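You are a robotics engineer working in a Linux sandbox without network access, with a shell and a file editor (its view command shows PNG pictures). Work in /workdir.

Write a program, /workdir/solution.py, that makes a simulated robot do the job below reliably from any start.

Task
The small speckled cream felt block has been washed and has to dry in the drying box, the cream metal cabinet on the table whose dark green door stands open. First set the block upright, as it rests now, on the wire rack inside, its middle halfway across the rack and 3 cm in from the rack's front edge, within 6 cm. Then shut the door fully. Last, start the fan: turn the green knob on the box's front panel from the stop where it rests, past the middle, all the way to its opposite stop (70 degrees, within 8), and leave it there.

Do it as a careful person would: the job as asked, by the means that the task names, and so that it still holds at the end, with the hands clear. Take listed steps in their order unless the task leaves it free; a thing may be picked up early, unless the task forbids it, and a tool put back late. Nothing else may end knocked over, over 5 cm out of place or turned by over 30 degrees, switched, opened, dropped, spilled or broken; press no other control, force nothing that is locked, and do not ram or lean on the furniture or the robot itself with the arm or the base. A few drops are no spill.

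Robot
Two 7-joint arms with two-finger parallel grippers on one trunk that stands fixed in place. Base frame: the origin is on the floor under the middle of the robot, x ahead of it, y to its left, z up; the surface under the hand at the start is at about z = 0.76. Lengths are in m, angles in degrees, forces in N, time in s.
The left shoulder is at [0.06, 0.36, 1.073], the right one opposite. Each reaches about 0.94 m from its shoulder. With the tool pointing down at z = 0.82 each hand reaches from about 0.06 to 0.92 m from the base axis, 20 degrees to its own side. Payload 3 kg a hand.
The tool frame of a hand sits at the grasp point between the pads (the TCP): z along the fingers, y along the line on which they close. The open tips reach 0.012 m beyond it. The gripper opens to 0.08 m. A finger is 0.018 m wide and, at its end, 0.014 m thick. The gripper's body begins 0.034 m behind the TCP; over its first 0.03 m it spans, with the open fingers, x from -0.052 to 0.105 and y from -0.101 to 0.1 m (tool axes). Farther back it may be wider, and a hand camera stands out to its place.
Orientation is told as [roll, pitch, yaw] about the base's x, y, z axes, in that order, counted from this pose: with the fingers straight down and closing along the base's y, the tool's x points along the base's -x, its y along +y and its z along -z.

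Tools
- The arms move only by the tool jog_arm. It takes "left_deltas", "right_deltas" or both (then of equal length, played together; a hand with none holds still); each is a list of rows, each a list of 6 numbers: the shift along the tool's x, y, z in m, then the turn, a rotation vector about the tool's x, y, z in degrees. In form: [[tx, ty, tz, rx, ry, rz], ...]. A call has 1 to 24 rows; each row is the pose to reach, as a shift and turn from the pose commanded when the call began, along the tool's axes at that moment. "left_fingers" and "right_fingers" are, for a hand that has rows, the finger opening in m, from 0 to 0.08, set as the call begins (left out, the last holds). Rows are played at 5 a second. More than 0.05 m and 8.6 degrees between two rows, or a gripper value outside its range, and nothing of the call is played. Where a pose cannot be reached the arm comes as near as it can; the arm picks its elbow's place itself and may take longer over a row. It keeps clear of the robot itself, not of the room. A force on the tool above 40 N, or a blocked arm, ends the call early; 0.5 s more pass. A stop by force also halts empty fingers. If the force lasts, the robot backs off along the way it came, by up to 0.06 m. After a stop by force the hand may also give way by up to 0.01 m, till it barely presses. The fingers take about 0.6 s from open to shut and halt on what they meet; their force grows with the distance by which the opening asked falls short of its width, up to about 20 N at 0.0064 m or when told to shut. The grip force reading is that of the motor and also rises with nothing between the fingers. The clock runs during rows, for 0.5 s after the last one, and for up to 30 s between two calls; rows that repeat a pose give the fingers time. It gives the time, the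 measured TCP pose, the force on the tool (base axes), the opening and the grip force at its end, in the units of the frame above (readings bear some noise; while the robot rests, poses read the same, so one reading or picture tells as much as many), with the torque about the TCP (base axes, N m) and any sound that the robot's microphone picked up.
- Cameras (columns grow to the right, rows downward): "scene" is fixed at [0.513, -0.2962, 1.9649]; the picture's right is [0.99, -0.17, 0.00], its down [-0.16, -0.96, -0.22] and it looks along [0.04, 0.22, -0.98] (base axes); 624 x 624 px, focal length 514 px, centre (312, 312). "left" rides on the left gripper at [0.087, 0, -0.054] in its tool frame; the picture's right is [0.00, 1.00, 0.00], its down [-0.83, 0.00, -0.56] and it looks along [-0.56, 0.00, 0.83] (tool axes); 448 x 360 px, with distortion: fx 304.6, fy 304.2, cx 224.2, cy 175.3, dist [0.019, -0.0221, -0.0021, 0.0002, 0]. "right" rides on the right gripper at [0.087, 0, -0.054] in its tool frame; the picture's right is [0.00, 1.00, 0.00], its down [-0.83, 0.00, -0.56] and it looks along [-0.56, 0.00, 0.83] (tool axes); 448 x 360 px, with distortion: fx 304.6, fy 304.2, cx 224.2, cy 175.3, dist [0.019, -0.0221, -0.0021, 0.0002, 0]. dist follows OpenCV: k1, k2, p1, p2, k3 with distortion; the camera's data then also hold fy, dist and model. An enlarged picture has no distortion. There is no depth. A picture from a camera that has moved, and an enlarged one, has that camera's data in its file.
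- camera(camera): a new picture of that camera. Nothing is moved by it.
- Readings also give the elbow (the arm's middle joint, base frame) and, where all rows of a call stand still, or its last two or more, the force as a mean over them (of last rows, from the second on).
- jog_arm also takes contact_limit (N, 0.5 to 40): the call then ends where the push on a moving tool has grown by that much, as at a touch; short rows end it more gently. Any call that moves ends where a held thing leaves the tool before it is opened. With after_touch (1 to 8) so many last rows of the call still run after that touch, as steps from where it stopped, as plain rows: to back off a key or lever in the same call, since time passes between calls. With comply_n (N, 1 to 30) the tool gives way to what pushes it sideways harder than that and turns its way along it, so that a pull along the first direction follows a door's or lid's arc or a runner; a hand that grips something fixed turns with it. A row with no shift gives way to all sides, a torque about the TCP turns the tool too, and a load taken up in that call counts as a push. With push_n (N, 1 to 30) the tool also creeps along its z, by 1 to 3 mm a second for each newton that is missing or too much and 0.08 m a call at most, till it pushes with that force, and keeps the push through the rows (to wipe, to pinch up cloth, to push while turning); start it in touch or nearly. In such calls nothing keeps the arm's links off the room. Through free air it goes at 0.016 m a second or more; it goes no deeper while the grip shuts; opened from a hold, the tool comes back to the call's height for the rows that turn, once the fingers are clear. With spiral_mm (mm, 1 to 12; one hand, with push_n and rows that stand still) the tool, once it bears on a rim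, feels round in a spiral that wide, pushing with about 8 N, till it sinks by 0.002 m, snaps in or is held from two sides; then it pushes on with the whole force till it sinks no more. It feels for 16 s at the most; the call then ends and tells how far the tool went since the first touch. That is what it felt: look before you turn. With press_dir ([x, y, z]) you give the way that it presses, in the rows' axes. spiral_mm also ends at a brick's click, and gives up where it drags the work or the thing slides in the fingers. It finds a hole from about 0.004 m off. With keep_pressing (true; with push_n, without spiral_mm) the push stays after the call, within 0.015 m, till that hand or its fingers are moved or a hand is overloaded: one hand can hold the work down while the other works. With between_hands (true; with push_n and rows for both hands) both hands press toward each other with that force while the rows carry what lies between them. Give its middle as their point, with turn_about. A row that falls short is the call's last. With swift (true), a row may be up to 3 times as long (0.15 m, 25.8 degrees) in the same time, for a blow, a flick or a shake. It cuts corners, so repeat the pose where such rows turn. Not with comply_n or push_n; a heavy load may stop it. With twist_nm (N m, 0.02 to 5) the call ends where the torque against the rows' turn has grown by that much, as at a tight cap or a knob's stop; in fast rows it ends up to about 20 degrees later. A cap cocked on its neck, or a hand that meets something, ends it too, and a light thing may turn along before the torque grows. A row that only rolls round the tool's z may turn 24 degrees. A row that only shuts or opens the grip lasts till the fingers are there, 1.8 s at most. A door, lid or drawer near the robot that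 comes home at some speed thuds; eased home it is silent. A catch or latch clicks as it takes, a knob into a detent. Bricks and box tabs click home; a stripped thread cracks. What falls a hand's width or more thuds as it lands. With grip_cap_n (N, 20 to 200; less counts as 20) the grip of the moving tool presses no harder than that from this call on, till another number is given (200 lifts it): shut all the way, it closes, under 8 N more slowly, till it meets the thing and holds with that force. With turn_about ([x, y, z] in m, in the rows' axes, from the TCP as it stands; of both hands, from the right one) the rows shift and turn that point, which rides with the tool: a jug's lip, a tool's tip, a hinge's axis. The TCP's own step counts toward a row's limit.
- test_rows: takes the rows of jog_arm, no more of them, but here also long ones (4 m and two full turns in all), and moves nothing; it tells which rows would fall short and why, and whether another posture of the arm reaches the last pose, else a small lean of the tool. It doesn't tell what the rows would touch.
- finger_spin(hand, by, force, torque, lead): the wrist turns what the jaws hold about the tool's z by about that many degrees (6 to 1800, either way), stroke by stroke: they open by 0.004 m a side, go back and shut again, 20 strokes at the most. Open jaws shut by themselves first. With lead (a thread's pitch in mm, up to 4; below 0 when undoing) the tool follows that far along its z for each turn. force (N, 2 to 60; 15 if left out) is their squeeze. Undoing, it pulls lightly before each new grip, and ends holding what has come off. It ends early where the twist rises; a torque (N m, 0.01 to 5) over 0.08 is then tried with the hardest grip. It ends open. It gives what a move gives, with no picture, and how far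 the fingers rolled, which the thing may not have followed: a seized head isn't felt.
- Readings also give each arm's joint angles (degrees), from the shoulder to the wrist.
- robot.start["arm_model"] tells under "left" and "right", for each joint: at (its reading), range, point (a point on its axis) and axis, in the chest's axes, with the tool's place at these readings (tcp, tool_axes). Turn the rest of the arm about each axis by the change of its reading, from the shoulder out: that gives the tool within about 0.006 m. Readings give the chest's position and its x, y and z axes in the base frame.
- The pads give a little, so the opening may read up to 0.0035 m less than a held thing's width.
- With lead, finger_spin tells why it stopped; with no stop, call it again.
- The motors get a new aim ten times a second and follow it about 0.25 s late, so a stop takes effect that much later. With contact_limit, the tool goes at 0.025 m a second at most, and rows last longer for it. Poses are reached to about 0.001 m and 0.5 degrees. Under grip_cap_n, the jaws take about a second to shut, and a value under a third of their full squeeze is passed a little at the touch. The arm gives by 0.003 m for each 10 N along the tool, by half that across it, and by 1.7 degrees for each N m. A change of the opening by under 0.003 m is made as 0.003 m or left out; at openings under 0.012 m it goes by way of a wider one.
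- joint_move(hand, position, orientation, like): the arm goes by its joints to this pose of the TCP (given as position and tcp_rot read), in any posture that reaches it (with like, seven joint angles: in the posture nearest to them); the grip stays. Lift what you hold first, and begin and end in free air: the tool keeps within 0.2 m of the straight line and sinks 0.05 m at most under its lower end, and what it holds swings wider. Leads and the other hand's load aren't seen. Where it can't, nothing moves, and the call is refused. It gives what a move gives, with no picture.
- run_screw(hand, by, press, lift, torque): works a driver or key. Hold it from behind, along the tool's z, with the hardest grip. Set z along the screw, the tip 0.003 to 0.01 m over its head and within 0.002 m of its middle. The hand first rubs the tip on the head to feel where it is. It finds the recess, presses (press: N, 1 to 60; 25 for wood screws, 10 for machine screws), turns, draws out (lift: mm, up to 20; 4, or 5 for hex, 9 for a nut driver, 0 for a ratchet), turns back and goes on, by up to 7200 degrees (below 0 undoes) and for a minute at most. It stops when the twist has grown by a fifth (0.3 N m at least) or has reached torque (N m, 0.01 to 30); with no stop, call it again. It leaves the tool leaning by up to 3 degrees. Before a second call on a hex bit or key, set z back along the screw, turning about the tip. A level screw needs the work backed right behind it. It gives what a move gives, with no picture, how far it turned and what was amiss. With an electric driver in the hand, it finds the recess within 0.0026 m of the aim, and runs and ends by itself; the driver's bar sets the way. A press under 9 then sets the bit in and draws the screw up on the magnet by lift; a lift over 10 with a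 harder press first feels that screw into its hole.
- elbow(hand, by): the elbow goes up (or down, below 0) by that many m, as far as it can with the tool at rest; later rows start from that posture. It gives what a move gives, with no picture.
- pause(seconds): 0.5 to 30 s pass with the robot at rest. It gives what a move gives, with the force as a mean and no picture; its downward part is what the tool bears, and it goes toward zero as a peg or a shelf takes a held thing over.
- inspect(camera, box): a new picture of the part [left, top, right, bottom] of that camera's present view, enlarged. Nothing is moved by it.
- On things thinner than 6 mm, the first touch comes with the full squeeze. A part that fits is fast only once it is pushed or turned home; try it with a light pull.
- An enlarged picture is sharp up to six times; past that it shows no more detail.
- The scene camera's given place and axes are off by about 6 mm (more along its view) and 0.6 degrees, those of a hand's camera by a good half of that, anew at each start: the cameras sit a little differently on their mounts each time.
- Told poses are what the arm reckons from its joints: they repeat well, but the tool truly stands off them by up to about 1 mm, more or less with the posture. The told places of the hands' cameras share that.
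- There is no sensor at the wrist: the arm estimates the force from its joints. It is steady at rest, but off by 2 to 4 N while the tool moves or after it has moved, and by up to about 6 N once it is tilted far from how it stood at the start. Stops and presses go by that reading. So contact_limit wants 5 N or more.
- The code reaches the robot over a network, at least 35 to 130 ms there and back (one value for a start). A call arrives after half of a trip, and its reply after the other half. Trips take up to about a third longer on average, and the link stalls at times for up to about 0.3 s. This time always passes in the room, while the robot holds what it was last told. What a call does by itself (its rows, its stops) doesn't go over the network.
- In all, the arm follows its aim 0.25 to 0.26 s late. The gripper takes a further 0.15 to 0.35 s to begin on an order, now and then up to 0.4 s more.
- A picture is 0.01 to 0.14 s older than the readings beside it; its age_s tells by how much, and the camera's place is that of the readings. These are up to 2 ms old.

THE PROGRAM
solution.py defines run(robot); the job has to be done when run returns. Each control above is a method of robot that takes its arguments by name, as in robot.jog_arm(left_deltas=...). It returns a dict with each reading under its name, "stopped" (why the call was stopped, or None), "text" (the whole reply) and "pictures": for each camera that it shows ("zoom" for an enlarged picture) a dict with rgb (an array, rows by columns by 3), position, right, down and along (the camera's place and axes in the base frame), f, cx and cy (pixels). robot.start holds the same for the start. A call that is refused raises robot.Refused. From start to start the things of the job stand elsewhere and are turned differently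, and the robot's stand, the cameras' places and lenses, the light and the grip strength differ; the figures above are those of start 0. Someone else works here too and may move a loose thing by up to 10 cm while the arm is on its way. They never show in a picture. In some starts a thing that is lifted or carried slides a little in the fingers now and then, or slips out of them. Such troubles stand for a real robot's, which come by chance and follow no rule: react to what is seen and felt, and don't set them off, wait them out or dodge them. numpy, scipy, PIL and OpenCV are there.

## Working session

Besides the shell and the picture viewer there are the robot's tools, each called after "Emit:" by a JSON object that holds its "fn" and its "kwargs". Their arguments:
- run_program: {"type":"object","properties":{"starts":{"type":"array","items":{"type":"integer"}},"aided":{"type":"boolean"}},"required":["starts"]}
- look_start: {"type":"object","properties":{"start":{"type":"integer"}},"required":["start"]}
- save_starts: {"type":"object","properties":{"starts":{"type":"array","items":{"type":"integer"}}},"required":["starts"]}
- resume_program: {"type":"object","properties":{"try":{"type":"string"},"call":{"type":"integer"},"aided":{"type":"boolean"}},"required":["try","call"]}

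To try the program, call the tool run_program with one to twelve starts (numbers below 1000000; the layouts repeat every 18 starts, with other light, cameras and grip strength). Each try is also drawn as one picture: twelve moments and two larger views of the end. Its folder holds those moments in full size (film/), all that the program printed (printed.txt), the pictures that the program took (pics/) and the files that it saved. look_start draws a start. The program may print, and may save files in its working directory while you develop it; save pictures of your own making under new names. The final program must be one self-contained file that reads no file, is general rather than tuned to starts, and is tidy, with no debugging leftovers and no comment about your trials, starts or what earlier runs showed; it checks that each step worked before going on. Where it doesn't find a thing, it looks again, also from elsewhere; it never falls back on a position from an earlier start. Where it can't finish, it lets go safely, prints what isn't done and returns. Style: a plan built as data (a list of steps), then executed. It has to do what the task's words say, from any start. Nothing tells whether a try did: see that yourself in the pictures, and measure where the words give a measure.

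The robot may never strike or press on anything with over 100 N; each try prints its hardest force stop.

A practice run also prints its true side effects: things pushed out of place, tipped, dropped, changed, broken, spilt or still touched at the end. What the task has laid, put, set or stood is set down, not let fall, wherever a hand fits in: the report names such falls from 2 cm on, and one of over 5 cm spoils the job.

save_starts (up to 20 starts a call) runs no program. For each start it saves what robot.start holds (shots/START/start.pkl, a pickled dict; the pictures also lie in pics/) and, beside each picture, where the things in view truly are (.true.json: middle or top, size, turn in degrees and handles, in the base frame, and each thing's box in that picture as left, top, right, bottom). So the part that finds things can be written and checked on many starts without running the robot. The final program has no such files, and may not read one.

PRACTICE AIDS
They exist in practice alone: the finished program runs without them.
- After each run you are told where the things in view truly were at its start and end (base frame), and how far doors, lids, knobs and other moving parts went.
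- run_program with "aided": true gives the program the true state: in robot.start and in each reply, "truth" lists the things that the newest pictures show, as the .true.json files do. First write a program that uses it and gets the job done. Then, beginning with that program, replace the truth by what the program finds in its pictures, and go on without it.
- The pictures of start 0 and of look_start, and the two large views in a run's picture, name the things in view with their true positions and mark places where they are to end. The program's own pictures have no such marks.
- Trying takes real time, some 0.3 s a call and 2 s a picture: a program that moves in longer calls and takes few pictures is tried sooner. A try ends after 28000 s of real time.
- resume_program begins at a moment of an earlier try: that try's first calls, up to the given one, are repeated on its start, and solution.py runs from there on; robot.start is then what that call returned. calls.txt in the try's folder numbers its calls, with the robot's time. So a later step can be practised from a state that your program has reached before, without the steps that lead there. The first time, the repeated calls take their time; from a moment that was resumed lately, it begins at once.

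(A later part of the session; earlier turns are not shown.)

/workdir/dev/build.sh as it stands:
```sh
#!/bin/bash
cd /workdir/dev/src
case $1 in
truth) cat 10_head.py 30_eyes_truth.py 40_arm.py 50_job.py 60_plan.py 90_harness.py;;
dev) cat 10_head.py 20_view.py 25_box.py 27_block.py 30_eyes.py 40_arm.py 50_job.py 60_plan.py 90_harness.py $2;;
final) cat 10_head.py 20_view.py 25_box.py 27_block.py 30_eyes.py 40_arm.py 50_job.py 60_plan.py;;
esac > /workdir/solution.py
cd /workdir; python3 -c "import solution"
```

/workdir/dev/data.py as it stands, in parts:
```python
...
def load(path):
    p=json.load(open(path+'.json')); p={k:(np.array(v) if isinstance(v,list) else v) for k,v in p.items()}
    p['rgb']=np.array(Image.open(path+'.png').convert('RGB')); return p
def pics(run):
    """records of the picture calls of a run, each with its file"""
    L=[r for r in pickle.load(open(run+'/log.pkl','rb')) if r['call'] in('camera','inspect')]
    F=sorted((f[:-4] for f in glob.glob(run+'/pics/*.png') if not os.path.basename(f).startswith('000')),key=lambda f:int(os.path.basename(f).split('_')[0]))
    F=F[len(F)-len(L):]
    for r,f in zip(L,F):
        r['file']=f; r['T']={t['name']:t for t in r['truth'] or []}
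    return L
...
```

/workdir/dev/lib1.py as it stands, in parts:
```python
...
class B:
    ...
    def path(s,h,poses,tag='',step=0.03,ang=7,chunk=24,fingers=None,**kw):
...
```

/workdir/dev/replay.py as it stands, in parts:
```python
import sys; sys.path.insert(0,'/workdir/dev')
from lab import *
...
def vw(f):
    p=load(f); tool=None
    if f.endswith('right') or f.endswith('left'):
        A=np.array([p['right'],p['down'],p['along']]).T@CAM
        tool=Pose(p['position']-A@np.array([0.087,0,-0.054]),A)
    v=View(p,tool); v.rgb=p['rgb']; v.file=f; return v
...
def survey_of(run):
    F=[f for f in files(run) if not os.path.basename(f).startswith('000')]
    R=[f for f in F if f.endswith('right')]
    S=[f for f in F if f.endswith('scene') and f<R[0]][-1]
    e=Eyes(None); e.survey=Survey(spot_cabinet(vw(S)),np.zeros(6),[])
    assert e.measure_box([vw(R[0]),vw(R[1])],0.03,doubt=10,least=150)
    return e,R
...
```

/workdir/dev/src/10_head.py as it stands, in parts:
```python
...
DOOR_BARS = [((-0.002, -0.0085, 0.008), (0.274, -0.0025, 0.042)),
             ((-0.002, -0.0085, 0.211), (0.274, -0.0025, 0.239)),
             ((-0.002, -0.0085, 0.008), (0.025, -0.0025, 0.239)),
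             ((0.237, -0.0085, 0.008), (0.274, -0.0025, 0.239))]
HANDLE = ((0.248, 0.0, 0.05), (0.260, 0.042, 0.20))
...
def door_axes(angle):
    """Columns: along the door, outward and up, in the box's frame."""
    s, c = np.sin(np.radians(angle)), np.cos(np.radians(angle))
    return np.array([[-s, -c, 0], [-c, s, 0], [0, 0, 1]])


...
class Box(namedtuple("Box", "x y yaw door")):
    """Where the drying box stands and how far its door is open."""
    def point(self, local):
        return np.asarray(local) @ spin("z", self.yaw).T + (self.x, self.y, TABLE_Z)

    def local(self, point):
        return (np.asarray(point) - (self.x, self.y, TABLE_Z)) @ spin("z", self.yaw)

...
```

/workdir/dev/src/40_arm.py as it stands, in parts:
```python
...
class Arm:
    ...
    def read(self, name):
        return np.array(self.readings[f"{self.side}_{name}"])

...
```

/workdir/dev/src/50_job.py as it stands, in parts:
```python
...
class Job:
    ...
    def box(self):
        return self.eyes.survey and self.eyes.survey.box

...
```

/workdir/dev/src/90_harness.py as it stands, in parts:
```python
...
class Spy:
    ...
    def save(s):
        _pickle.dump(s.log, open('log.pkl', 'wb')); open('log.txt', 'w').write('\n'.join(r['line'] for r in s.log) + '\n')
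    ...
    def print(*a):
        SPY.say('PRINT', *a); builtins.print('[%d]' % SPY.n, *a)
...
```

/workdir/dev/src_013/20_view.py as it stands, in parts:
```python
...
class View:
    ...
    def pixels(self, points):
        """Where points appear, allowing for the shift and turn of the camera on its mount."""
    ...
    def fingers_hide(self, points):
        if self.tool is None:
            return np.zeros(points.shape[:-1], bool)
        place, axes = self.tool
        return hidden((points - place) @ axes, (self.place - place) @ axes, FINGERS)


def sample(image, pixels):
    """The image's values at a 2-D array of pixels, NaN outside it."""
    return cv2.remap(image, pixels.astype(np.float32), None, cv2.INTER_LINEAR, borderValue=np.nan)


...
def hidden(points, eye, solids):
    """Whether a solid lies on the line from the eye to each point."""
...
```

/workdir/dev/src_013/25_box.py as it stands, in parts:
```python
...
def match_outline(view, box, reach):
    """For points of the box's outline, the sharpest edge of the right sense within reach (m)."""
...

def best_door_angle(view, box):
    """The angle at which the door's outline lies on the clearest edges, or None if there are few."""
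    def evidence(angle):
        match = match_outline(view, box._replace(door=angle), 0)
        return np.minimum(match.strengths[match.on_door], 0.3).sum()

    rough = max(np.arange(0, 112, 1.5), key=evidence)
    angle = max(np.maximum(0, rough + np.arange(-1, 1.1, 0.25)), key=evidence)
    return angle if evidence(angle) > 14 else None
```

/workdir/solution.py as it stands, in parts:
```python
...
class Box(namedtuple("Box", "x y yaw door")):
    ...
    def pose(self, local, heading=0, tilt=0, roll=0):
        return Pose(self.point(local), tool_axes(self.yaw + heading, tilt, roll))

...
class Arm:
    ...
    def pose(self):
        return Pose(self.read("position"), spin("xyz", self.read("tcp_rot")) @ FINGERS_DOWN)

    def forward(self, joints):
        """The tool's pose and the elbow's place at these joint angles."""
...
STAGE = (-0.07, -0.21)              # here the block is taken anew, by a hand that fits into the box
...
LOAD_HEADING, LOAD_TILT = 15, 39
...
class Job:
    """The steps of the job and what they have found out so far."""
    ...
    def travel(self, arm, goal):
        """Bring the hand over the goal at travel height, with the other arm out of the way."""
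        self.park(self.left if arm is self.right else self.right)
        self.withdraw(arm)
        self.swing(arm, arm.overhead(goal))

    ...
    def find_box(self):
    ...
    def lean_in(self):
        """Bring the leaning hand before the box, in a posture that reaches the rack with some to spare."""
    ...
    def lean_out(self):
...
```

```bash
cd /workdir && cat > /tmp/d4.py <<'EOF'
import sys; sys.path.insert(0,'/workdir/dev')
from replay import *
from multiprocessing import Pool
D=pickle.load(open('dev/doors.pkl','rb'))
BARPTS=np.concatenate([np.stack(np.meshgrid(np.linspace(lo[0]+0.003,hi[0]-0.003,int((hi[0]-lo[0])/0.006)),[-0.0025],np.linspace(lo[2]+0.003,hi[2]-0.003,int((hi[2]-lo[2])/0.006))),-1).reshape(-1,3) for lo,hi in DOOR_BARS])
def uneven(view,box):
    eye,door=box.local(view.place),door_axes(box.door)
    places=box.point(BARPTS@door.T)
    free=~(hidden(BARPTS,eye@door,[HANDLE])|view.fingers_hide(places))
    light=sample(view.light,view.pixels(places[free])[None])[0]
    light=light[np.isfinite(light)]
    if len(light)<20: return 1.
    return np.mean(np.minimum(np.abs(light-np.median(light)),0.5))/0.5
def wide(view,box,reach):
    m=match_outline(view,box,reach); return np.minimum(m.strengths[m.on_door],0.3).sum()
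A=np.arange(0,112,1.0)
def one(d):
    v=vw(d['file']); v.mount=d['mount']; box=Box(*d['box'])
    return np.array([[wide(v,box._replace(door=a),0),uneven(v,box._replace(door=a))] for a in A])
with Pool(2) as p: S=p.map(one,D)
pickle.dump(S,open('/tmp/S.pkl','wb'))
for d,s in zip(D,S):
    t=d['t']; i=int(round(t))
    print(d['file'][5:].replace('/pics',''),d['name'],'%.1f'%t,'| ev',A[s[:,0].argmax()],'un',A[s[:,1].argmin()],'|',' '.join('%.2f'%u for u in s[max(0,i-3):i+5,1]))
EOF
time python3 /tmp/d4.py
```

```text
011_start13/098_right door 88.0 | ev 88.0 un 87.0 | 0.36 0.31 0.28 0.33 0.42 0.46 0.53 0.58
011_start13/117_right door -0.0 | ev 2.0 un 1.0 | 0.24 0.21 0.23 0.25 0.27
011_start13/133_right door -0.0 | ev 1.0 un 1.0 | 0.24 0.21 0.23 0.25 0.27
011_start4/107_right door 88.0 | ev 88.0 un 87.0 | 0.35 0.31 0.29 0.36 0.43 0.48 0.57 0.66
012_start26/022_right door 58.8 | ev 59.0 un 90.0 | 0.50 0.43 0.43 0.40 0.49 0.64 0.52 0.46
012_start26/037_right door 28.6 | ev 30.0 un 28.0 | 0.34 0.30 0.24 0.30 0.33 0.35 0.38 0.40
012_start26/051_right door 10.4 | ev 6.0 un 8.0 | 0.26 0.24 0.26 0.28 0.28 0.28 0.30 0.32
012_start37/023_right door 58.8 | ev 59.0 un 89.0 | 0.51 0.46 0.44 0.45 0.50 0.65 0.56 0.45
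012_start37/038_right door 28.9 | ev 29.0 un 28.0 | 0.33 0.27 0.23 0.30 0.31 0.32 0.35 0.38
012_start37/052_right door 10.8 | ev 12.0 un 12.0 | 0.25 0.25 0.24 0.26 0.24 0.24 0.26 0.28
012_start37/066_right door 5.9 | ev 2.0 un 3.0 | 0.21 0.21 0.21 0.22 0.21 0.22 0.25 0.28
012_start37/080_right door 4.0 | ev 1.0 un 5.0 | 0.21 0.21 0.21 0.23 0.19 0.20 0.24 0.27
012_start37/093_right door -0.0 | ev 1.0 un 1.0 | 0.25 0.22 0.23 0.25 0.28
012_start37/096_right door -0.0 | ev 1.0 un 1.0 | 0.25 0.22 0.23 0.25 0.27
012_start37/110_right door -0.0 | ev 1.0 un 1.0 | 0.26 0.22 0.23 0.26 0.28
013_start31/088_right door 88.0 | ev 88.0 un 87.0 | 0.33 0.27 0.25 0.31 0.40 0.45 0.53 0.62
013_start31/103_right top -0.0 | ev 0.0 un 1.0 | 0.26 0.25 0.29 0.32 0.36
013_start41/063_right door 88.0 | ev 88.0 un 87.0 | 0.35 0.31 0.29 0.38 0.44 0.50 0.58 0.68
013_start41/078_right top -0.0 | ev 0.0 un 111.0 | 0.26 0.23 0.27 0.30 0.35
013_start50/066_right door 88.0 | ev 88.0 un 87.0 | 0.35 0.31 0.28 0.32 0.40 0.46 0.52 0.58
013_start50/082_right top 0.0 | ev 0.0 un 0.0 | 0.25 0.25 0.27 0.30 0.34
013_start51/065_right door 88.0 | ev 88.0 un 87.0 | 0.33 0.29 0.28 0.36 0.43 0.48 0.57 0.68
013_start51/080_right top -0.0 | ev 0.0 un 1.0 | 0.25 0.23 0.26 0.29 0.34
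013_start52/085_right door 88.0 | ev 88.0 un 87.0 | 0.33 0.27 0.25 0.32 0.40 0.46 0.53 0.62
013_start52/100_right top -0.0 | ev 0.0 un 1.0 | 0.22 0.22 0.25 0.28 0.32
013_start54/091_right door 88.0 | ev 88.0 un 87.0 | 0.33 0.28 0.26 0.35 0.42 0.47 0.54 0.63
013_start54/105_right top -0.0 | ev 0.0 un 1.0 | 0.24 0.24 0.25 0.29 0.33
013_start57/086_right door 88.0 | ev 88.0 un 87.0 | 0.35 0.31 0.27 0.36 0.42 0.48 0.55 0.64
013_start57/100_right top -0.0 | ev 0.0 un 111.0 | 0.22 0.21 0.24 0.27 0.32
013_start62/106_right door 88.0 | ev 88.0 un 87.0 | 0.34 0.30 0.26 0.31 0.39 0.45 0.50 0.58
013_start62/121_right top -0.0 | ev 0.0 un 111.0 | 0.30 0.28 0.32 0.36 0.40
019_start108/067_right door 88.0 | ev 88.0 un 87.0 | 0.34 0.30 0.26 0.34 0.40 0.45 0.52 0.61
019_start108/083_right top 0.0 | ev 0.0 un 1.0 | 0.28 0.26 0.30 0.33 0.37
019_start109/066_right door 88.3 | ev 88.0 un 87.0 | 0.33 0.29 0.27 0.32 0.41 0.46 0.54 0.63
019_start109/082_right top 0.0 | ev 0.0 un 111.0 | 0.24 0.23 0.26 0.29 0.33
019_start110/066_right door 88.1 | ev 88.0 un 87.0 | 0.34 0.30 0.27 0.35 0.42 0.47 0.55 0.64
019_start110/080_right top 0.0 | ev 0.0 un 1.0 | 0.25 0.23 0.27 0.31 0.35
019_start111/067_right door 88.2 | ev 88.0 un 87.0 | 0.33 0.29 0.27 0.36 0.42 0.47 0.54 0.64
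019_start111/082_right top 0.0 | ev 0.0 un 1.0 | 0.28 0.26 0.29 0.32 0.37
019_start112/091_right door 88.2 | ev 88.0 un 87.0 | 0.36 0.32 0.31 0.36 0.44 0.50 0.57 0.67
019_start112/105_right top 0.0 | ev 0.0 un 1.0 | 0.24 0.23 0.26 0.31 0.35
019_start113/075_right door 88.2 | ev 88.0 un 87.0 | 0.35 0.31 0.28 0.34 0.41 0.46 0.53 0.62
019_start113/090_right top 0.0 | ev 0.0 un 1.0 | 0.26 0.23 0.26 0.29 0.34
019_start114/066_right door 88.3 | ev 88.0 un 87.0 | 0.35 0.31 0.28 0.35 0.42 0.47 0.54 0.62
019_start114/081_right top 0.0 | ev 0.0 un 1.0 | 0.24 0.23 0.27 0.30 0.34
019_start115/085_right door 88.1 | ev 88.0 un 87.0 | 0.34 0.30 0.29 0.36 0.44 0.49 0.60 0.70
019_start115/099_right top 0.0 | ev 0.0 un 111.0 | 0.25 0.24 0.28 0.32 0.36
019_start116/092_right door 88.1 | ev 88.0 un 87.0 | 0.35 0.32 0.30 0.36 0.43 0.47 0.55 0.65
019_start116/106_right top 0.0 | ev 0.0 un 111.0 | 0.24 0.22 0.21 0.25 0.29
019_start117/066_right door 88.2 | ev 88.0 un 87.0 | 0.35 0.31 0.28 0.34 0.41 0.46 0.54 0.61
019_start117/080_right top 0.0 | ev 0.0 un 1.0 | 0.24 0.22 0.25 0.28 0.32
019_start118/086_right door 88.2 | ev 88.0 un 87.0 | 0.33 0.28 0.24 0.29 0.38 0.43 0.51 0.58
019_start118/101_right top 0.0 | ev 0.0 un 1.0 | 0.26 0.23 0.27 0.30 0.35
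019_start119/066_right door 88.2 | ev 88.0 un 87.0 | 0.36 0.32 0.29 0.34 0.42 0.47 0.53 0.60
019_start119/080_right top 0.0 | ev 0.0 un 1.0 | 0.27 0.27 0.29 0.32 0.37
020_start120/067_right door 87.9 | ev 88.0 un 87.0 | 0.34 0.29 0.26 0.34 0.41 0.46 0.52 0.60
020_start120/083_right top 0.0 | ev 0.0 un 1.0 | 0.24 0.22 0.26 0.30 0.34
020_start121/085_right door 88.1 | ev 88.0 un 87.0 | 0.35 0.30 0.28 0.33 0.41 0.46 0.54 0.65
020_start121/100_right top 0.0 | ev 0.0 un 1.0 | 0.24 0.21 0.22 0.26 0.31
020_start122/104_right door 88.0 | ev 88.0 un 87.0 | 0.36 0.32 0.29 0.38 0.44 0.50 0.56 0.66
020_start122/119_right top 0.0 | ev 0.0 un 1.0 | 0.24 0.22 0.26 0.30 0.34
020_start123/104_right door 87.9 | ev 88.0 un 87.0 | 0.35 0.31 0.28 0.37 0.43 0.48 0.56 0.65
020_start123/118_right top 0.0 | ev 0.0 un 111.0 | 0.24 0.22 0.25 0.29 0.33
020_start124/068_right door 88.1 | ev 88.0 un 87.0 | 0.34 0.30 0.28 0.34 0.42 0.48 0.56 0.66
020_start124/083_right top 0.0 | ev 0.0 un 1.0 | 0.25 0.22 0.26 0.30 0.34
020_start125/079_right door 88.0 | ev 88.0 un 87.0 | 0.33 0.29 0.27 0.35 0.42 0.47 0.55 0.64
020_start125/094_right top 0.0 | ev 0.0 un 1.0 | 0.24 0.21 0.26 0.29 0.34
020_start180013/071_right door 88.2 | ev 88.0 un 87.0 | 0.34 0.29 0.27 0.33 0.41 0.46 0.54 0.61
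020_start180013/085_right top 0.0 | ev 1.0 un 1.0 | 0.24 0.21 0.26 0.29 0.34
020_start180013/088_right door 0.0 | ev 1.0 un 1.0 | 0.22 0.18 0.20 0.23 0.26
020_start180013/090_right top 0.0 | ev 1.0 un 1.0 | 0.24 0.21 0.26 0.30 0.35
020_start180013/102_right top 0.0 | ev 0.0 un 1.0 | 0.24 0.21 0.26 0.29 0.34
020_start18012/067_right door 88.0 | ev 88.0 un 87.0 | 0.36 0.32 0.30 0.38 0.44 0.50 0.57 0.67
020_start18012/082_right top 0.0 | ev 0.0 un 1.0 | 0.26 0.24 0.28 0.32 0.36
020_start3617/065_right door 88.3 | ev 88.0 un 87.0 | 0.35 0.31 0.27 0.31 0.39 0.45 0.52 0.61
020_start3617/080_right top 0.0 | ev 0.0 un 1.0 | 0.26 0.26 0.29 0.32 0.36
020_start540014/079_right door 88.0 | ev 88.0 un 87.0 | 0.34 0.30 0.28 0.36 0.42 0.48 0.55 0.66
020_start540014/094_right top 0.0 | ev 0.0 un 111.0 | 0.25 0.26 0.28 0.31 0.36
020_start72015/169_right door 88.1 | ev 88.0 un 87.0 | 0.36 0.31 0.29 0.35 0.42 0.48 0.55 0.63
020_start72015/183_right top 0.0 | ev 0.0 un 1.0 | 0.26 0.25 0.28 0.31 0.36
020_start900016/090_right door 88.1 | ev 88.0 un 87.0 | 0.38 0.32 0.29 0.33 0.41 0.46 0.52 0.58
020_start900016/105_right top 0.0 | ev 0.0 un 1.0 | 0.29 0.29 0.32 0.35 0.39
real	0m21.738s
user	0m41.860s
sys	0m0.180s
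```

```bash
cd /workdir && grep -h -i -E "click|thud|sound" runs/013_start3*/log.txt runs/013_start5*/log.txt | cut -c1-260 | head -12; grep -n "TOP_VIEW =" runs/012_start37/solution.py runs/011_start13/solution.py; cat > /tmp/d5.py <<'EOF'
import sys; sys.path.insert(0,'/workdir/dev')
from replay import *
D=pickle.load(open('dev/doors.pkl','rb'))
have={d['file'] for d in D}
for run in sorted(glob.glob('runs/012_*')+glob.glob('runs/011_*')):
    e,R=survey_of(run)
    for r in pics(run):
        if r['kw']['camera']=='right' and r['tag'].startswith('view_from') and 'drying box door' in r['T'] and r['T']['drying box door']['now']<70 and r['file'] not in have:
            D.append(dict(file=r['file'],name='top0',t=r['T']['drying box door']['now'],box=tuple(e.survey.box),mount=e.survey.mount))
pickle.dump(D,open('dev/doors.pkl','wb')); print(len(D))
ims=[Image.open('runs/012_start37/pics/%s_right.png'%n) for n in ('050','064','078','091')]
W=Image.new('RGB',(1344,1080))
for i,im in enumerate(ims): W.paste(im.resize((672,540),Image.LANCZOS),((i%2)*672,(i//2)*540))
W.save('/tmp/door.png')
EOF
python3 /tmp/d5.py
```

```text
 79 shut_door:1020                     jog t=113 r [ 0.77  -0.601  0.985] [-42  32  26 106   2   8 -23] F[-1.0, 0.6, 0.6] op 0.0000 ['heard: click']
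 60 shut_door:1019                     jog t=94 r [ 0.861 -0.299  0.984] [  5  38  -1  90 -20  16  27] F[0.5, -1.2, 0.0] op 0.0000 ['heard: click']
 60 shut_door:1020                     jog t=95 r [ 0.82  -0.251  0.984] [ 18  32 -12 102 -12   9  25] F[2.0, 0.0, -3.2] op 0.0000 ['heard: click']
 76 shut_door:1019                     jog t=112 r [ 0.811 -0.351  0.986] [ -3  29   2 105 -24  10  27] F[-0.7, -0.8, 0.7] op 0.0000 ['heard: click']
 80 shut_door:1020                     jog t=120 r [ 0.873 -0.3    0.984] [  1  40   3  88 -19  15  22] F[2.1, 0.5, 0.7] op 0.0000 ['heard: click']
 77 shut_door:1020                     jog t=112 r [ 0.726 -0.354  0.985] [ -5  18   1 124 -36   0  35] F[1.6, 0.8, -1.4] op 0.0000 ['heard: click']
runs/012_start37/solution.py:674:TOP_VIEW = ((-0.11, -0.20, 0.36), 0, 0)
runs/011_start13/solution.py:675:TOP_VIEW = ((-0.11, -0.20, 0.36), 0, 0)
96
```

View /tmp/door.png

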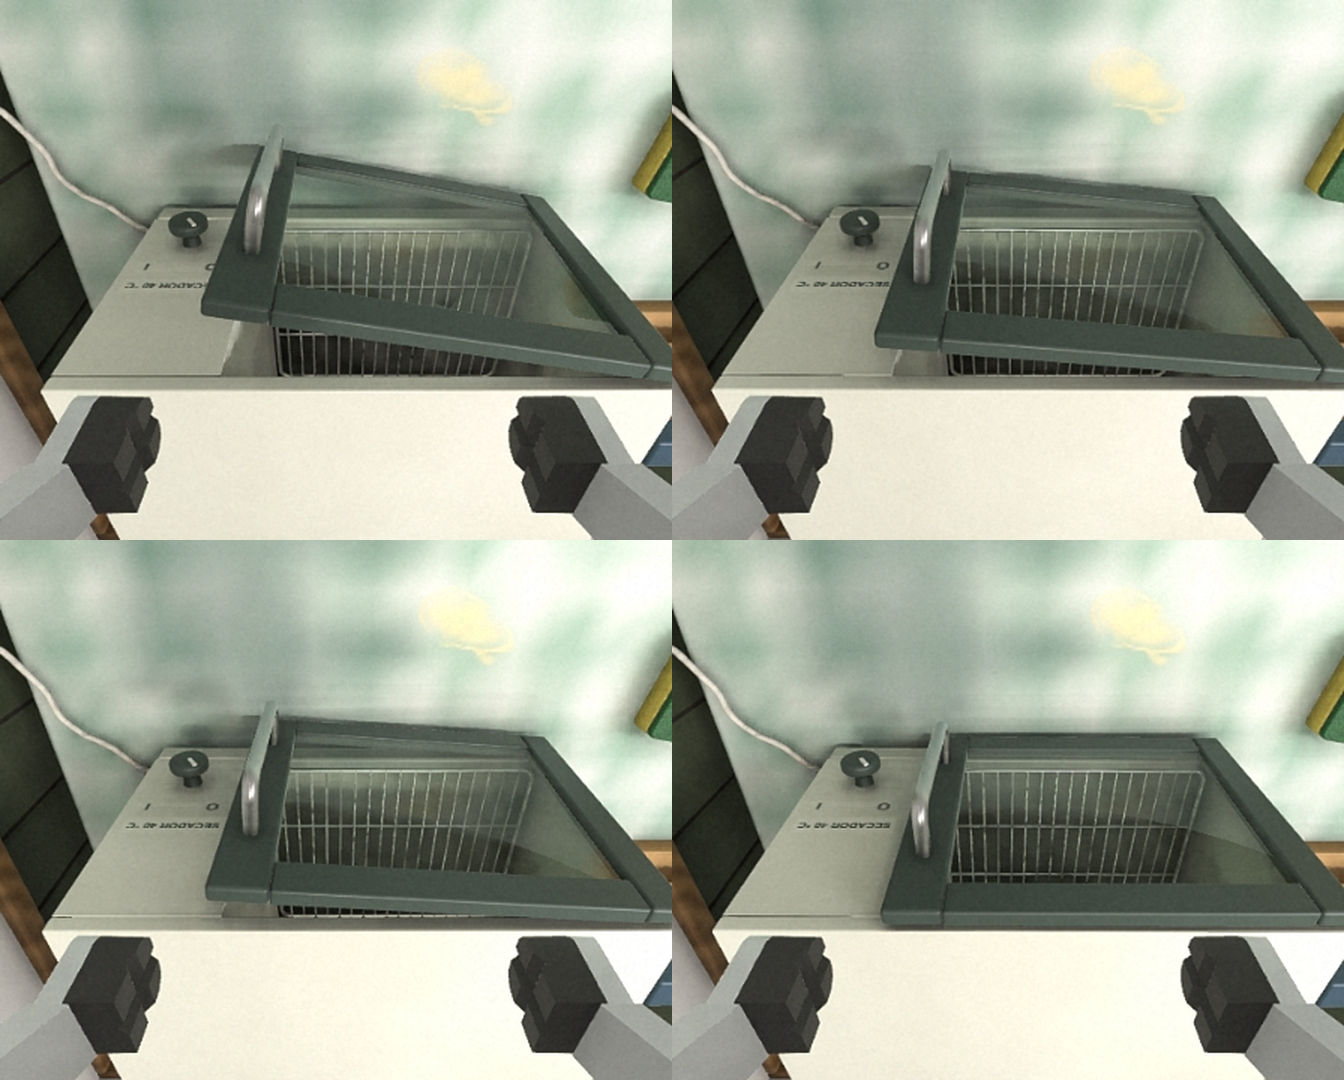

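```bash
cd /workdir && cat > /tmp/d6.py <<'EOF'
import sys; sys.path.insert(0,'/workdir/dev')
from replay import *
from multiprocessing import Pool
D=pickle.load(open('dev/doors.pkl','rb'))
A=np.r_[np.arange(0,14,0.5),np.arange(14,112,1.5)]
REACH=(0,0.001,0.002)
def one(d):
    v=vw(d['file']); v.mount=d['mount']; box=Box(*d['box']); out={}
    for r in REACH:
        out[r]=[]
        for a in A:
            m=match_outline(v,box._replace(door=a),r); out[r].append((m.strengths[m.on_door],m.points[m.on_door]))
    return out
with Pool(2) as p: S=p.map(one,D)
pickle.dump((A,S),open('/tmp/S.pkl','wb'))
EOF
time python3 /tmp/d6.py; cat > /tmp/d7.py <<'EOF'
import pickle,numpy as np
D=pickle.load(open('/workdir/dev/doors.pkl','rb')); A,S=pickle.load(open('/tmp/S.pkl','rb'))
for r in (0,0.001,0.002):
  for lo,cap in ((0,0.3),(0.1,0.4),(0.15,0.5),(0.2,0.4),(0.2,0.6)):
    for wname,wf in (('flat',lambda p:1),('x',lambda p:p[:,0]/0.27),('outer',lambda p:(p[:,0]>0.27)|(p[:,2]<0.01))):
        res={}
        for d,s in zip(D,S):
            ev=np.array([((np.clip(st,lo,cap)-lo)*wf(p)).sum() for st,p in s[r]])
            near=np.abs(A-d['t'])<(1.6 if d['t']<14 else 3)
            res.setdefault(d['name'][:3]+('S' if d['t']<1 else 'A' if d['t']<50 else 'O'),[]).append(ev[near].max()/ev[~near].max())
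        print(r,lo,cap,wname,{k:'%.2f/%.2f'%(min(v),np.median(v)) for k,v in sorted(res.items())})
EOF
python3 /tmp/d7.py
```

```text
0 0 0.3 flat {'dooA': '0.92/1.01', 'dooO': '1.59/2.49', 'dooS': '1.01/1.02', 'topA': '1.02/1.30', 'topO': '1.38/1.41', 'topS': '0.97/1.11'}
0 0 0.3 x {'dooA': '0.69/1.00', 'dooO': '1.53/5.70', 'dooS': '1.03/1.06', 'topA': '1.23/1.46', 'topO': '0.69/0.69', 'topS': '1.09/1.43'}
0 0 0.3 outer {'dooA': '1.01/1.07', 'dooO': '2.81/3.41', 'dooS': '0.96/0.96', 'topA': '1.03/1.41', 'topO': '1.43/1.52', 'topS': '0.94/1.04'}
0 0.1 0.4 flat {'dooA': '0.90/0.99', 'dooO': '1.49/3.41', 'dooS': '0.95/0.98', 'topA': '0.90/1.19', 'topO': '1.55/1.56', 'topS': '0.99/1.08'}
0 0.1 0.4 x {'dooA': '0.49/0.89', 'dooO': '1.45/9.00', 'dooS': '0.89/0.96', 'topA': '1.06/1.32', 'topO': '0.81/0.85', 'topS': '1.10/1.48'}
0 0.1 0.4 outer {'dooA': '0.85/0.97', 'dooO': '4.05/6.47', 'dooS': '0.80/0.84', 'topA': '1.00/1.26', 'topO': '1.02/1.19', 'topS': '0.89/1.07'}
0 0.15 0.5 flat {'dooA': '0.90/0.97', 'dooO': '1.36/3.75', 'dooS': '0.91/0.94', 'topA': '0.96/1.03', 'topO': '1.34/1.43', 'topS': '0.99/1.05'}
0 0.15 0.5 x {'dooA': '0.45/0.86', 'dooO': '1.30/9.55', 'dooS': '0.76/0.85', 'topA': '1.01/1.33', 'topO': '0.90/0.93', 'topS': '1.06/1.56'}
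0 0.15 0.5 outer {'dooA': '0.77/0.93', 'dooO': '5.93/8.56', 'dooS': '0.72/0.76', 'topA': '1.02/1.18', 'topO': '0.18/0.30', 'topS': '0.83/1.10'}
0 0.2 0.4 flat {'dooA': '0.86/0.92', 'dooO': '1.37/3.96', 'dooS': '0.85/0.91', 'topA': '0.83/1.00', 'topO': '1.10/1.16', 'topS': '0.99/1.07'}
0 0.2 0.4 x {'dooA': '0.40/0.84', 'dooO': '1.32/9.62', 'dooS': '0.73/0.84', 'topA': '1.04/1.28', 'topO': '0.86/0.87', 'topS': '1.06/1.52'}
0 0.2 0.4 outer {'dooA': '0.68/0.83', 'dooO': '5.89/10.29', 'dooS': '0.63/0.70', 'topA': '1.03/1.20', 'topO': '0.00/0.04', 'topS': '0.79/1.15'}
0 0.2 0.6 flat {'dooA': '0.89/0.94', 'dooO': '1.21/3.95', 'dooS': '0.89/0.93', 'topA': '0.68/1.01', 'topO': '1.17/1.36', 'topS': '1.00/1.05'}
0 0.2 0.6 x {'dooA': '0.40/0.71', 'dooO': '1.09/9.88', 'dooS': '0.48/0.58', 'topA': '1.04/1.23', 'topO': '0.95/1.06', 'topS': '0.63/1.45'}
0 0.2 0.6 outer {'dooA': '0.68/0.82', 'dooO': '6.14/10.57', 'dooS': '0.63/0.70', 'topA': '1.03/1.20', 'topO': '0.00/0.03', 'topS': '0.79/1.14'}
0.001 0 0.3 flat {'dooA': '0.96/1.03', 'dooO': '1.52/2.33', 'dooS': '1.02/1.03', 'topA': '1.13/1.28', 'topO': '1.22/1.24', 'topS': '1.08/1.20'}
0.001 0 0.3 x {'dooA': '0.83/1.06', 'dooO': '1.44/4.90', 'dooS': '1.08/1.08', 'topA': '1.27/1.47', 'topO': '0.61/0.62', 'topS': '1.35/1.51'}
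0.001 0 0.3 outer {'dooA': '1.02/1.06', 'dooO': '2.62/3.05', 'dooS': '0.99/1.00', 'topA': '1.23/1.47', 'topO': '1.36/1.44', 'topS': '0.98/1.08'}
0.001 0.1 0.4 flat {'dooA': '0.89/1.01', 'dooO': '1.46/3.28', 'dooS': '1.00/1.01', 'topA': '0.92/1.26', 'topO': '1.42/1.42', 'topS': '1.08/1.24'}
0.001 0.1 0.4 x {'dooA': '0.55/1.02', 'dooO': '1.41/8.30', 'dooS': '1.02/1.04', 'topA': '0.95/1.41', 'topO': '0.77/0.78', 'topS': '1.50/1.90'}
0.001 0.1 0.4 outer {'dooA': '0.97/1.01', 'dooO': '3.46/4.92', 'dooS': '0.93/0.93', 'topA': '0.99/1.43', 'topO': '1.07/1.24', 'topS': '0.92/1.05'}
0.001 0.15 0.5 flat {'dooA': '0.91/0.98', 'dooO': '1.40/3.93', 'dooS': '0.98/0.99', 'topA': '0.87/1.15', 'topO': '1.35/1.41', 'topS': '1.01/1.22'}
0.001 0.15 0.5 x {'dooA': '0.46/0.98', 'dooO': '1.40/9.13', 'dooS': '0.93/0.98', 'topA': '0.90/1.34', 'topO': '0.89/0.91', 'topS': '1.31/2.25'}
0.001 0.15 0.5 outer {'dooA': '0.86/0.97', 'dooO': '4.44/7.47', 'dooS': '0.82/0.85', 'topA': '1.00/1.29', 'topO': '0.17/0.30', 'topS': '0.86/1.06'}
0.001 0.2 0.4 flat {'dooA': '0.87/0.96', 'dooO': '1.38/4.19', 'dooS': '0.94/0.97', 'topA': '0.87/1.09', 'topO': '1.11/1.12', 'topS': '1.01/1.15'}
0.001 0.2 0.4 x {'dooA': '0.41/0.91', 'dooO': '1.33/9.15', 'dooS': '0.89/0.94', 'topA': '0.86/1.21', 'topO': '0.77/0.79', 'topS': '1.22/1.89'}
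0.001 0.2 0.4 outer {'dooA': '0.74/0.93', 'dooO': '6.56/9.17', 'dooS': '0.75/0.77', 'topA': '1.00/1.15', 'topO': '0.00/0.03', 'topS': '0.79/1.08'}
0.001 0.2 0.6 flat {'dooA': '0.90/0.97', 'dooO': '1.27/4.26', 'dooS': '0.95/0.98', 'topA': '0.90/1.00', 'topO': '1.31/1.43', 'topS': '1.00/1.19'}
0.001 0.2 0.6 x {'dooA': '0.40/0.79', 'dooO': '1.24/9.95', 'dooS': '0.62/0.74', 'topA': '0.89/1.21', 'topO': '1.05/1.11', 'topS': '0.88/2.25'}
0.001 0.2 0.6 outer {'dooA': '0.73/0.93', 'dooO': '7.51/9.99', 'dooS': '0.75/0.77', 'topA': '1.00/1.15', 'topO': '0.00/0.02', 'topS': '0.79/1.08'}
0.002 0 0.3 flat {'dooA': '1.02/1.03', 'dooO': '1.43/2.14', 'dooS': '1.01/1.02', 'topA': '1.12/1.21', 'topO': '1.19/1.19', 'topS': '1.07/1.22'}
0.002 0 0.3 x {'dooA': '0.99/1.06', 'dooO': '1.33/4.39', 'dooS': '1.06/1.07', 'topA': '1.19/1.36', 'topO': '0.65/0.67', 'topS': '1.25/1.50'}
0.002 0 0.3 outer {'dooA': '1.01/1.06', 'dooO': '2.47/2.77', 'dooS': '1.01/1.02', 'topA': '1.30/1.40', 'topO': '1.26/1.33', 'topS': '1.00/1.09'}
0.002 0.1 0.4 flat {'dooA': '0.92/1.02', 'dooO': '1.40/3.07', 'dooS': '1.00/1.02', 'topA': '1.04/1.26', 'topO': '1.30/1.34', 'topS': '1.08/1.38'}
0.002 0.1 0.4 x {'dooA': '0.71/1.08', 'dooO': '1.34/7.35', 'dooS': '1.05/1.09', 'topA': '1.10/1.43', 'topO': '0.74/0.78', 'topS': '1.39/2.24'}
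0.002 0.1 0.4 outer {'dooA': '1.00/1.05', 'dooO': '3.13/3.99', 'dooS': '0.98/0.99', 'topA': '1.22/1.51', 'topO': '1.16/1.30', 'topS': '0.97/1.07'}
0.002 0.15 0.5 flat {'dooA': '0.88/1.01', 'dooO': '1.37/3.82', 'dooS': '1.01/1.01', 'topA': '0.88/1.14', 'topO': '1.35/1.35', 'topS': '1.14/1.38'}
0.002 0.15 0.5 x {'dooA': '0.55/1.07', 'dooO': '1.35/8.46', 'dooS': '1.02/1.04', 'topA': '0.83/1.45', 'topO': '0.86/0.87', 'topS': '1.80/2.70'}
0.002 0.15 0.5 outer {'dooA': '0.95/1.02', 'dooO': '3.77/5.95', 'dooS': '0.93/0.94', 'topA': '1.13/1.46', 'topO': '0.19/0.33', 'topS': '0.92/1.03'}
0.002 0.2 0.4 flat {'dooA': '0.87/0.98', 'dooO': '1.34/4.08', 'dooS': '0.97/0.99', 'topA': '0.87/1.10', 'topO': '1.12/1.19', 'topS': '1.02/1.25'}
0.002 0.2 0.4 x {'dooA': '0.44/1.00', 'dooO': '1.26/8.48', 'dooS': '0.95/0.99', 'topA': '0.83/1.36', 'topO': '0.75/0.79', 'topS': '1.40/2.16'}
0.002 0.2 0.4 outer {'dooA': '0.81/0.97', 'dooO': '4.96/8.73', 'dooS': '0.84/0.86', 'topA': '1.00/1.32', 'topO': '0.00/0.05', 'topS': '0.82/1.04'}
0.002 0.2 0.6 flat {'dooA': '0.89/0.99', 'dooO': '1.23/4.42', 'dooS': '0.99/1.01', 'topA': '0.84/1.07', 'topO': '1.45/1.47', 'topS': '1.09/1.35'}
0.002 0.2 0.6 x {'dooA': '0.44/0.90', 'dooO': '1.23/9.11', 'dooS': '0.77/0.89', 'topA': '0.73/1.34', 'topO': '1.06/1.11', 'topS': '1.73/3.01'}
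0.002 0.2 0.6 outer {'dooA': '0.80/0.97', 'dooO': '5.23/9.36', 'dooS': '0.84/0.86', 'topA': '1.00/1.32', 'topO': '0.00/0.04', 'topS': '0.82/1.04'}
real	0m57.968s
user	1m53.569s
sys	0m0.256s
```

```bash
cd /workdir && cp -r dev/src dev/src_019 && python3 - <<'EOF'
p='dev/src/25_box.py'; s=open(p).read()
old=s[s.index('def best_door_angle'):]
new='''def best_door_angle(view, box):
    """The angle at which the door's outline lies on the clearest edges, or None if there are few."""
    def evidence(angle, lever=0):
        """With a lever of 1, edges count by their distance from the hinge, which tells the angle best."""
        match = match_outline(view, box._replace(door=angle), 0.001)
        weights = np.abs(match.points[match.on_door, 0]) ** lever
        return np.minimum(match.strengths[match.on_door], 0.3) @ weights

    rough = max(np.arange(0, 112, 1.5), key=evidence)
    angle = max(np.maximum(0, rough + np.arange(-4.5, 4.6, 0.5)), key=lambda angle: evidence(angle, 1))
    return angle if evidence(angle) > 14 else None


'''
open(p,'w').write(s.replace(old,new))
EOF
cat > /tmp/d8.py <<'EOF'
import sys; sys.path.insert(0,'/workdir/dev')
from replay import *
from multiprocessing import Pool
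D=pickle.load(open('dev/doors.pkl','rb'))
def one(d):
    v=vw(d['file']); v.mount=d['mount']; box=Box(*d['box']); a=best_door_angle(v,box)
    m=match_outline(v,box._replace(door=a or 0),0.001)
    return a,np.minimum(m.strengths[m.on_door],0.3).sum()
with Pool(2) as p: S=p.map(one,D)
res={}
for d,(a,e) in zip(D,S): res.setdefault((d['name'],round(d['t'])),[]).append('%s(%.0f)'%(a,e))
for k in sorted(res): print(k,' '.join(res[k]))
EOF
python3 /tmp/d8.py
```

```text
('door', 0) 1.0(22) 1.0(23) 1.0(23) 1.0(23) 1.0(23) 1.0(22)
('door', 4) 5.0(21)
('door', 6) 7.0(21)
('door', 10) 6.0(22)
('door', 11) 11.5(25)
('door', 29) 30.0(23) 29.0(25)
('door', 59) 59.0(30) 59.0(33)
('door', 88) 88.0(47) 87.5(48) 87.5(46) 87.5(45) 88.0(47) 88.0(47) 88.0(47) 88.0(47) 87.5(46) 88.0(48) 87.5(43) 88.0(48) 87.5(47) 87.5(49) 87.5(44) 88.0(46) 87.5(47) 88.0(43) 88.0(47) 88.0(47) 88.0(48) 88.0(47) 88.0(45) 88.0(43) 88.0(45) 87.5(47) 87.5(42) 87.5(45) 88.0(47) 88.0(45) 88.0(48) 87.5(46) 87.5(45) 88.5(41)
('top', 0) 0.0(24) 0.0(26) 0.5(25) 0.0(25) 0.5(25) 0.5(24) 0.5(27) 0.0(25) 0.0(24) 0.5(24) 0.0(26) 0.0(29) 0.0(23) 0.0(24) 0.5(24) 0.0(23) 0.5(23) 0.5(26) 0.0(26) 0.0(26) 0.0(25) 0.0(21) 0.5(25) 0.0(25) 0.0(23) 0.0(25) 0.0(25) 0.0(25) 0.0(25) 0.0(23) 0.0(25) 0.5(26) 0.0(24) 0.0(22)
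('top0', 0) 0.0(26) 0.0(26) 0.0(26) 0.5(27) 0.5(27) 0.0(26)
('top0', 4) 4.0(23)
('top0', 6) 6.0(23)
('top0', 10) 10.5(26)
('top0', 11) 11.0(28)
('top0', 29) 29.0(30) 29.5(29)
('top0', 59) 59.5(21) 59.5(22)
```

```bash
cd /workdir && sed -n 26,50p runs/020_start125/calls.txt | tr '\n' ';'; echo; sed -n 28,50p runs/020_start540014/calls.txt | tr '\n' ';'; echo; for r in 020_start125 020_start540014; do for f in $(ls runs/$r/pics/*right.json); do python3 -c "
import json,sys;d=json.load(open('$f'));print('$f'[-14:],d['position'],d['along'])"; done | sed -n 3,12p; done; python3 -c "print(125%18,540014%18)"; grep -h -E "lean_in|<lean_in" runs/01[3-8]*/log.txt | cut -c1-150 | head -40
```

```text
26 32.4 s jog_arm;27 33.9 s jog_arm;28 36.3 s jog_arm;29 37.4 s pause;30 38.9 s jog_arm;31 40.1 s jog_arm;32 40.3 s camera;33 42.7 s jog_arm;34 47.0 s joint_move;35 47.3 s camera;36 47.6 s inspect;37 47.8 s inspect;38 47.9 s inspect;39 48.1 s inspect;40 48.3 s inspect;41 48.5 s inspect;42 48.7 s inspect;43 48.8 s camera;44 49.1 s inspect;45 50.4 s joint_move;46 53.1 s joint_move;47 53.9 s jog_arm;48 55.2 s jog_arm;49 55.3 s camera;50 56.6 s jog_arm;
28 33.6 s jog_arm;29 35.0 s jog_arm;30 37.4 s jog_arm;31 38.5 s pause;32 39.9 s jog_arm;33 41.2 s jog_arm;34 41.3 s camera;35 44.9 s jog_arm;36 49.1 s joint_move;37 49.3 s camera;38 49.6 s inspect;39 49.8 s inspect;40 49.9 s inspect;41 50.1 s inspect;42 50.2 s inspect;43 50.3 s inspect;44 50.5 s camera;45 50.7 s inspect;46 52.6 s joint_move;47 55.3 s joint_move;48 56.1 s jog_arm;49 57.1 s jog_arm;50 57.2 s camera;
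007_right.json [0.5071, -0.4252, 1.1734] [0.4753, 0.2982, -0.8278]
012_right.json [0.3615, 0.0519, 1.0106] [0.5406, 0.1497, -0.8279]
016_right.json [0.342, 0.0446, 0.88] [0.5412, 0.143, -0.8286]
037_right.json [0.6929, -0.4626, 0.9205] [0.5438, 0.1425, -0.827]
042_right.json [0.7532, -0.4702, 1.1441] [-0.5263, 0.1909, -0.8286]
057_right.json [0.7839, -0.4284, 0.917] [0.0795, 0.0244, -0.9965]
059_right.json [0.7683, -0.4427, 0.9173] [0.0803, 0.023, -0.9965]
065_right.json [0.836, -0.3565, 0.9287] [0.0742, 0.0234, -0.9969]
074_right.json [0.9027, -0.3649, 0.9312] [0.0786, 0.0202, -0.9967]
079_right.json [0.4921, -0.4246, 1.1729] [0.4878, 0.2843, -0.8255]
008_right.json [0.5446, -0.2977, 1.1739] [0.4645, 0.3157, -0.8274]
013_right.json [0.3031, 0.2408, 1.0114] [0.5556, -0.091, -0.8265]
017_right.json [0.3094, 0.2375, 0.8802] [0.5543, -0.0966, -0.8268]
039_right.json [0.7472, -0.3168, 0.9204] [0.5462, 0.1438, -0.8252]
044_right.json [0.8065, -0.3239, 1.1439] [-0.5262, 0.1963, -0.8274]
059_right.json [0.8152, -0.2926, 0.9172] [0.0758, 0.0232, -0.9969]
065_right.json [0.8885, -0.2091, 0.9279] [0.0841, 0.0263, -0.9961]
074_right.json [0.9416, -0.2175, 0.9312] [0.0836, 0.0144, -0.9964]
079_right.json [0.5458, -0.2766, 1.1736] [0.4915, 0.2799, -0.8247]
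094_right.json [0.6988, -0.2833, 1.1545] [0.6464, -0.0036, -0.7631]
17 14
 54 swing:729<lean_in:902              joi t=67 r [ 0.669 -0.604  0.84 ] [ -80   58   50  115  -62    6 -187] F[0.0, 1.2, -0.6] op 0.0797 
 33 swing:729<lean_in:902              joi t=46 r [ 0.72  -0.253  0.84 ] [  11   39  -11  118  -43  -20 -144] F[1.4, 0.4, -0.3] op 0.0798 
 36 swing:729<lean_in:902              joi t=50 r [ 0.771 -0.303  0.84 ] [ -11   44    8  105  -55  -10 -146] F[1.1, 2.2, -0.6] op 0.0796 
 35 swing:729<lean_in:902              joi t=49 r [ 0.718 -0.253  0.84 ] [  12   38  -11  118  -40  -20 -146] F[2.4, 0.6, -4.4] op 0.0799 
 52 swing:729<lean_in:902              joi t=66 r [ 0.72  -0.355  0.84 ] [ -14   39    5  118  -47  -18 -157] F[-0.1, -1.3, 1.1] op 0.0796 
 36 swing:729<lean_in:902              joi t=50 r [ 0.77  -0.304  0.84 ] [ -11   43   14  112  -14  -11 -185] F[1.8, 1.3, -0.1] op 0.0797 
 53 swing:729<lean_in:902              joi t=66 r [ 0.623 -0.357  0.84 ] [ -11   29    2  140  -30  -29 -173] F[1.9, 0.9, -1.0] op 0.0796 
 69 swing:729<lean_in:902              joi t=86 r [ 0.721 -0.253  0.84 ] [  12   39  -11  118  -41  -20 -146] F[-1.9, -1.6, 1.6] op 0.0801 
 37 swing:729<lean_in:904              joi t=50 r [ 0.769 -0.304  0.841] [ -10   44    6  105  -57  -11 -142] F[-0.8, 2.4, -1.3] op 0.0796 
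 36 swing:729<lean_in:904              joi t=48 r [ 0.67  -0.304  0.84 ] [   8   34  -12  130  -37  -26 -155] F[-1.9, 2.4, 0.3] op 0.0796 
 61 swing:729<lean_in:904              joi t=79 r [ 0.67  -0.304  0.84 ] [   8   34  -12  129  -38  -26 -154] F[-1.0, 2.5, 0.9] op 0.0799 
 36 swing:729<lean_in:904              joi t=46 r [ 0.719 -0.354  0.841] [ -12   39    2  117  -54  -18 -149] F[-0.9, 2.3, 1.3] op 0.0796 
 50 swing:729<lean_in:904              joi t=68 r [ 0.618 -0.354  0.84 ] [ -10   29    2  141  -29  -30 -173] F[0.2, -2.1, 2.6] op 0.0795 
 68 swing:756<lean_in:940              joi t=85 r [ 0.77  -0.303  0.84 ] [ -11   44    8  106  -55  -10 -145] F[-2.0, 3.3, 0.4] op 0.0796 
117 swing:756<lean_in:940              joi t=163 r [ 0.77  -0.303  0.84 ] [ -10   44    6  106  -54  -11 -144] F[-1.0, 2.0, -0.3] op 0.0796 
 67 swing:756<lean_in:940              joi t=80 r [ 0.671 -0.302  0.84 ] [   8   34  -12  129  -38  -26 -154] F[-1.8, 2.3, -0.2] op 0.0796 
118 swing:756<lean_in:940              joi t=154 r [ 0.671 -0.303  0.84 ] [   8   34  -12  129  -37  -26 -155] F[-0.8, 2.4, 1.7] op 0.0796 
 35 swing:756<lean_in:940              joi t=51 r [ 0.62  -0.354  0.84 ] [ -12   29    3  141  -28  -29 -174] F[-0.8, -0.7, 1.4] op 0.0795 
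 94 swing:756<lean_in:940              joi t=140 r [ 0.62  -0.354  0.84 ] [ -10   29    2  141  -28  -30 -174] F[-0.3, -1.5, 1.1] op 0.0795 
 39 swing:760<lean_in:944              joi t=51 r [ 0.769 -0.504  0.84 ] [ -57   59   44  101  -62    6 -174] F[0.3, 2.8, 0.4] op 0.0799 
 90 swing:760<lean_in:944              joi t=125 r [ 0.769 -0.504  0.839] [ -57   59   44  101  -62    6 -174] F[-0.1, 3.4, 1.9] op 0.0795 
 50 swing:760<lean_in:944              joi t=66 r [ 0.669 -0.603  0.84 ] [ -80   58   51  115  -63    6 -187] F[-0.8, -0.2, 0.1] op 0.0794 
 45 swing:760<lean_in:944              joi t=53 r [ 0.72  -0.254  0.84 ] [  12   39  -13  117  -45  -20 -142] F[1.1, 0.3, 1.2] op 0.0796 
 36 swing:760<lean_in:944              joi t=46 r [ 0.62  -0.556  0.84 ] [ -74   45   41  126  -67   -7 -175] F[-0.1, 0.9, -0.9] op 0.0795 
 37 swing:769<lean_in:953              joi t=50 r [ 0.769 -0.504  0.84 ] [ -58   59   44  101  -62    6 -174] F[-0.4, 3.6, 0.9] op 0.0795 
 69 swing:769<lean_in:953              joi t=102 r [ 0.769 -0.505  0.84 ] [ -58   59   44  101  -63    6 -173] F[0.4, 2.5, 1.5] op 0.0795 
101 swing:769<lean_in:953              joi t=153 r [ 0.768 -0.505  0.84 ] [ -58   59   44  101  -64    6 -172] F[1.1, 2.3, 3.0] op 0.0795 
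133 swing:769<lean_in:953              joi t=204 r [ 0.768 -0.505  0.839] [ -58   59   44  101  -62    6 -174] F[1.5, 2.6, 1.7] op 0.0795 
159 swing:769<lean_in:953              joi t=224 r [ 0.768 -0.504  0.839] [ -57   59   44  101  -63    6 -173] F[1.8, 2.9, 2.1] op 0.0795 
193 swing:769<lean_in:953              joi t=276 r [ 0.768 -0.504  0.84 ] [ -58   59   44  102  -62    6 -175] F[0.0, 2.5, 1.7] op 0.0799 
 51 swing:769<lean_in:953              joi t=66 r [ 0.671 -0.603  0.84 ] [ -80   58   51  114  -62    6 -188] F[-0.2, -0.3, 0.0] op 0.0794 
 83 swing:769<lean_in:953              joi t=119 r [ 0.671 -0.604  0.84 ] [ -80   58   51  114  -63    6 -188] F[0.4, 0.3, -0.3] op 0.0794 
115 swing:769<lean_in:953              joi t=171 r [ 0.671 -0.604  0.839] [ -80   58   51  115  -62    6 -188] F[0.3, -1.2, -0.3] op 0.0794 
147 swing:769<lean_in:953              joi t=224 r [ 0.671 -0.603  0.84 ] [ -80   58   51  115  -62    6 -187] F[0.1, 0.6, -0.3] op 0.0794 
179 swing:769<lean_in:953              joi t=276 r [ 0.671 -0.604  0.84 ] [ -80   58   51  114  -63    6 -187] F[0.4, 1.0, -0.9] op 0.0795 
 37 swing:769<lean_in:953              joi t=47 r [ 0.619 -0.555  0.84 ] [ -73   44   39  126  -69   -8 -172] F[0.4, 1.7, 0.0] op 0.0795 
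 69 swing:769<lean_in:953              joi t=96 r [ 0.619 -0.555  0.84 ] [ -73   44   39  126  -68   -8 -173] F[1.0, 2.6, -0.7] op 0.0795 
103 swing:769<lean_in:953              joi t=150 r [ 0.618 -0.555  0.839] [ -73   44   40  127  -65   -8 -176] F[1.9, 3.1, 0.4] op 0.0800 
135 swing:769<lean_in:953              joi t=199 r [ 0.619 -0.555  0.84 ] [ -73   44   39  126  -68   -8 -173] F[0.6, 0.5, -0.3] op 0.0800 
158 swing:769<lean_in:953              joi t=218 r [ 0.619 -0.555  0.84 ] [ -73   44   39  126  -68   -8 -174] F[0.9, 1.5, -0.3] op 0.0800 
```

```bash
cd /workdir && cat > dev/x_gate.py <<'EOF'


def _run(robot):
    job = Job(robot); job.find_box(); arm = job.right
    inner = arm.swing
    def swing(goal, posture):
        q = arm.read("joint angles")
        try:
            inner(goal, posture)
            if goal.place[2] < 0.9: print('ok     ', q.round(), posture.round(), arm.read("joint angles").round())
        except robot.Refused as e:
            P = np.array([arm.forward(j)[0].place for j in np.linspace(q, posture, 21)])
            d = goal.place - P[0]; d /= np.linalg.norm(d); off = np.linalg.norm(np.cross(P - P[0], d), axis=1).max()
            print('REFUSED', q.round(), posture.round(), str(e), 'off %.3f sink %.3f' % (off, goal.place[2] - P[:, 2].min()))
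            raise
    arm.swing = swing
    for i in range(10):
        job.travel(arm, job.box.pose((STAGE[0], STAGE[1], 0.33), LOAD_HEADING))
        for k in range(4):
            try:
                job.lean_in(); break
            except robot.Refused:
                pass
        if job.leaning: job.lean_out()
    print(arm.limits)
EOF
dev/build.sh dev ../x_gate.py && tail -5 solution.py
```

```text
                job.lean_in(); break
            except robot.Refused:
                pass
        if job.leaning: job.lean_out()
    print(arm.limits)
```

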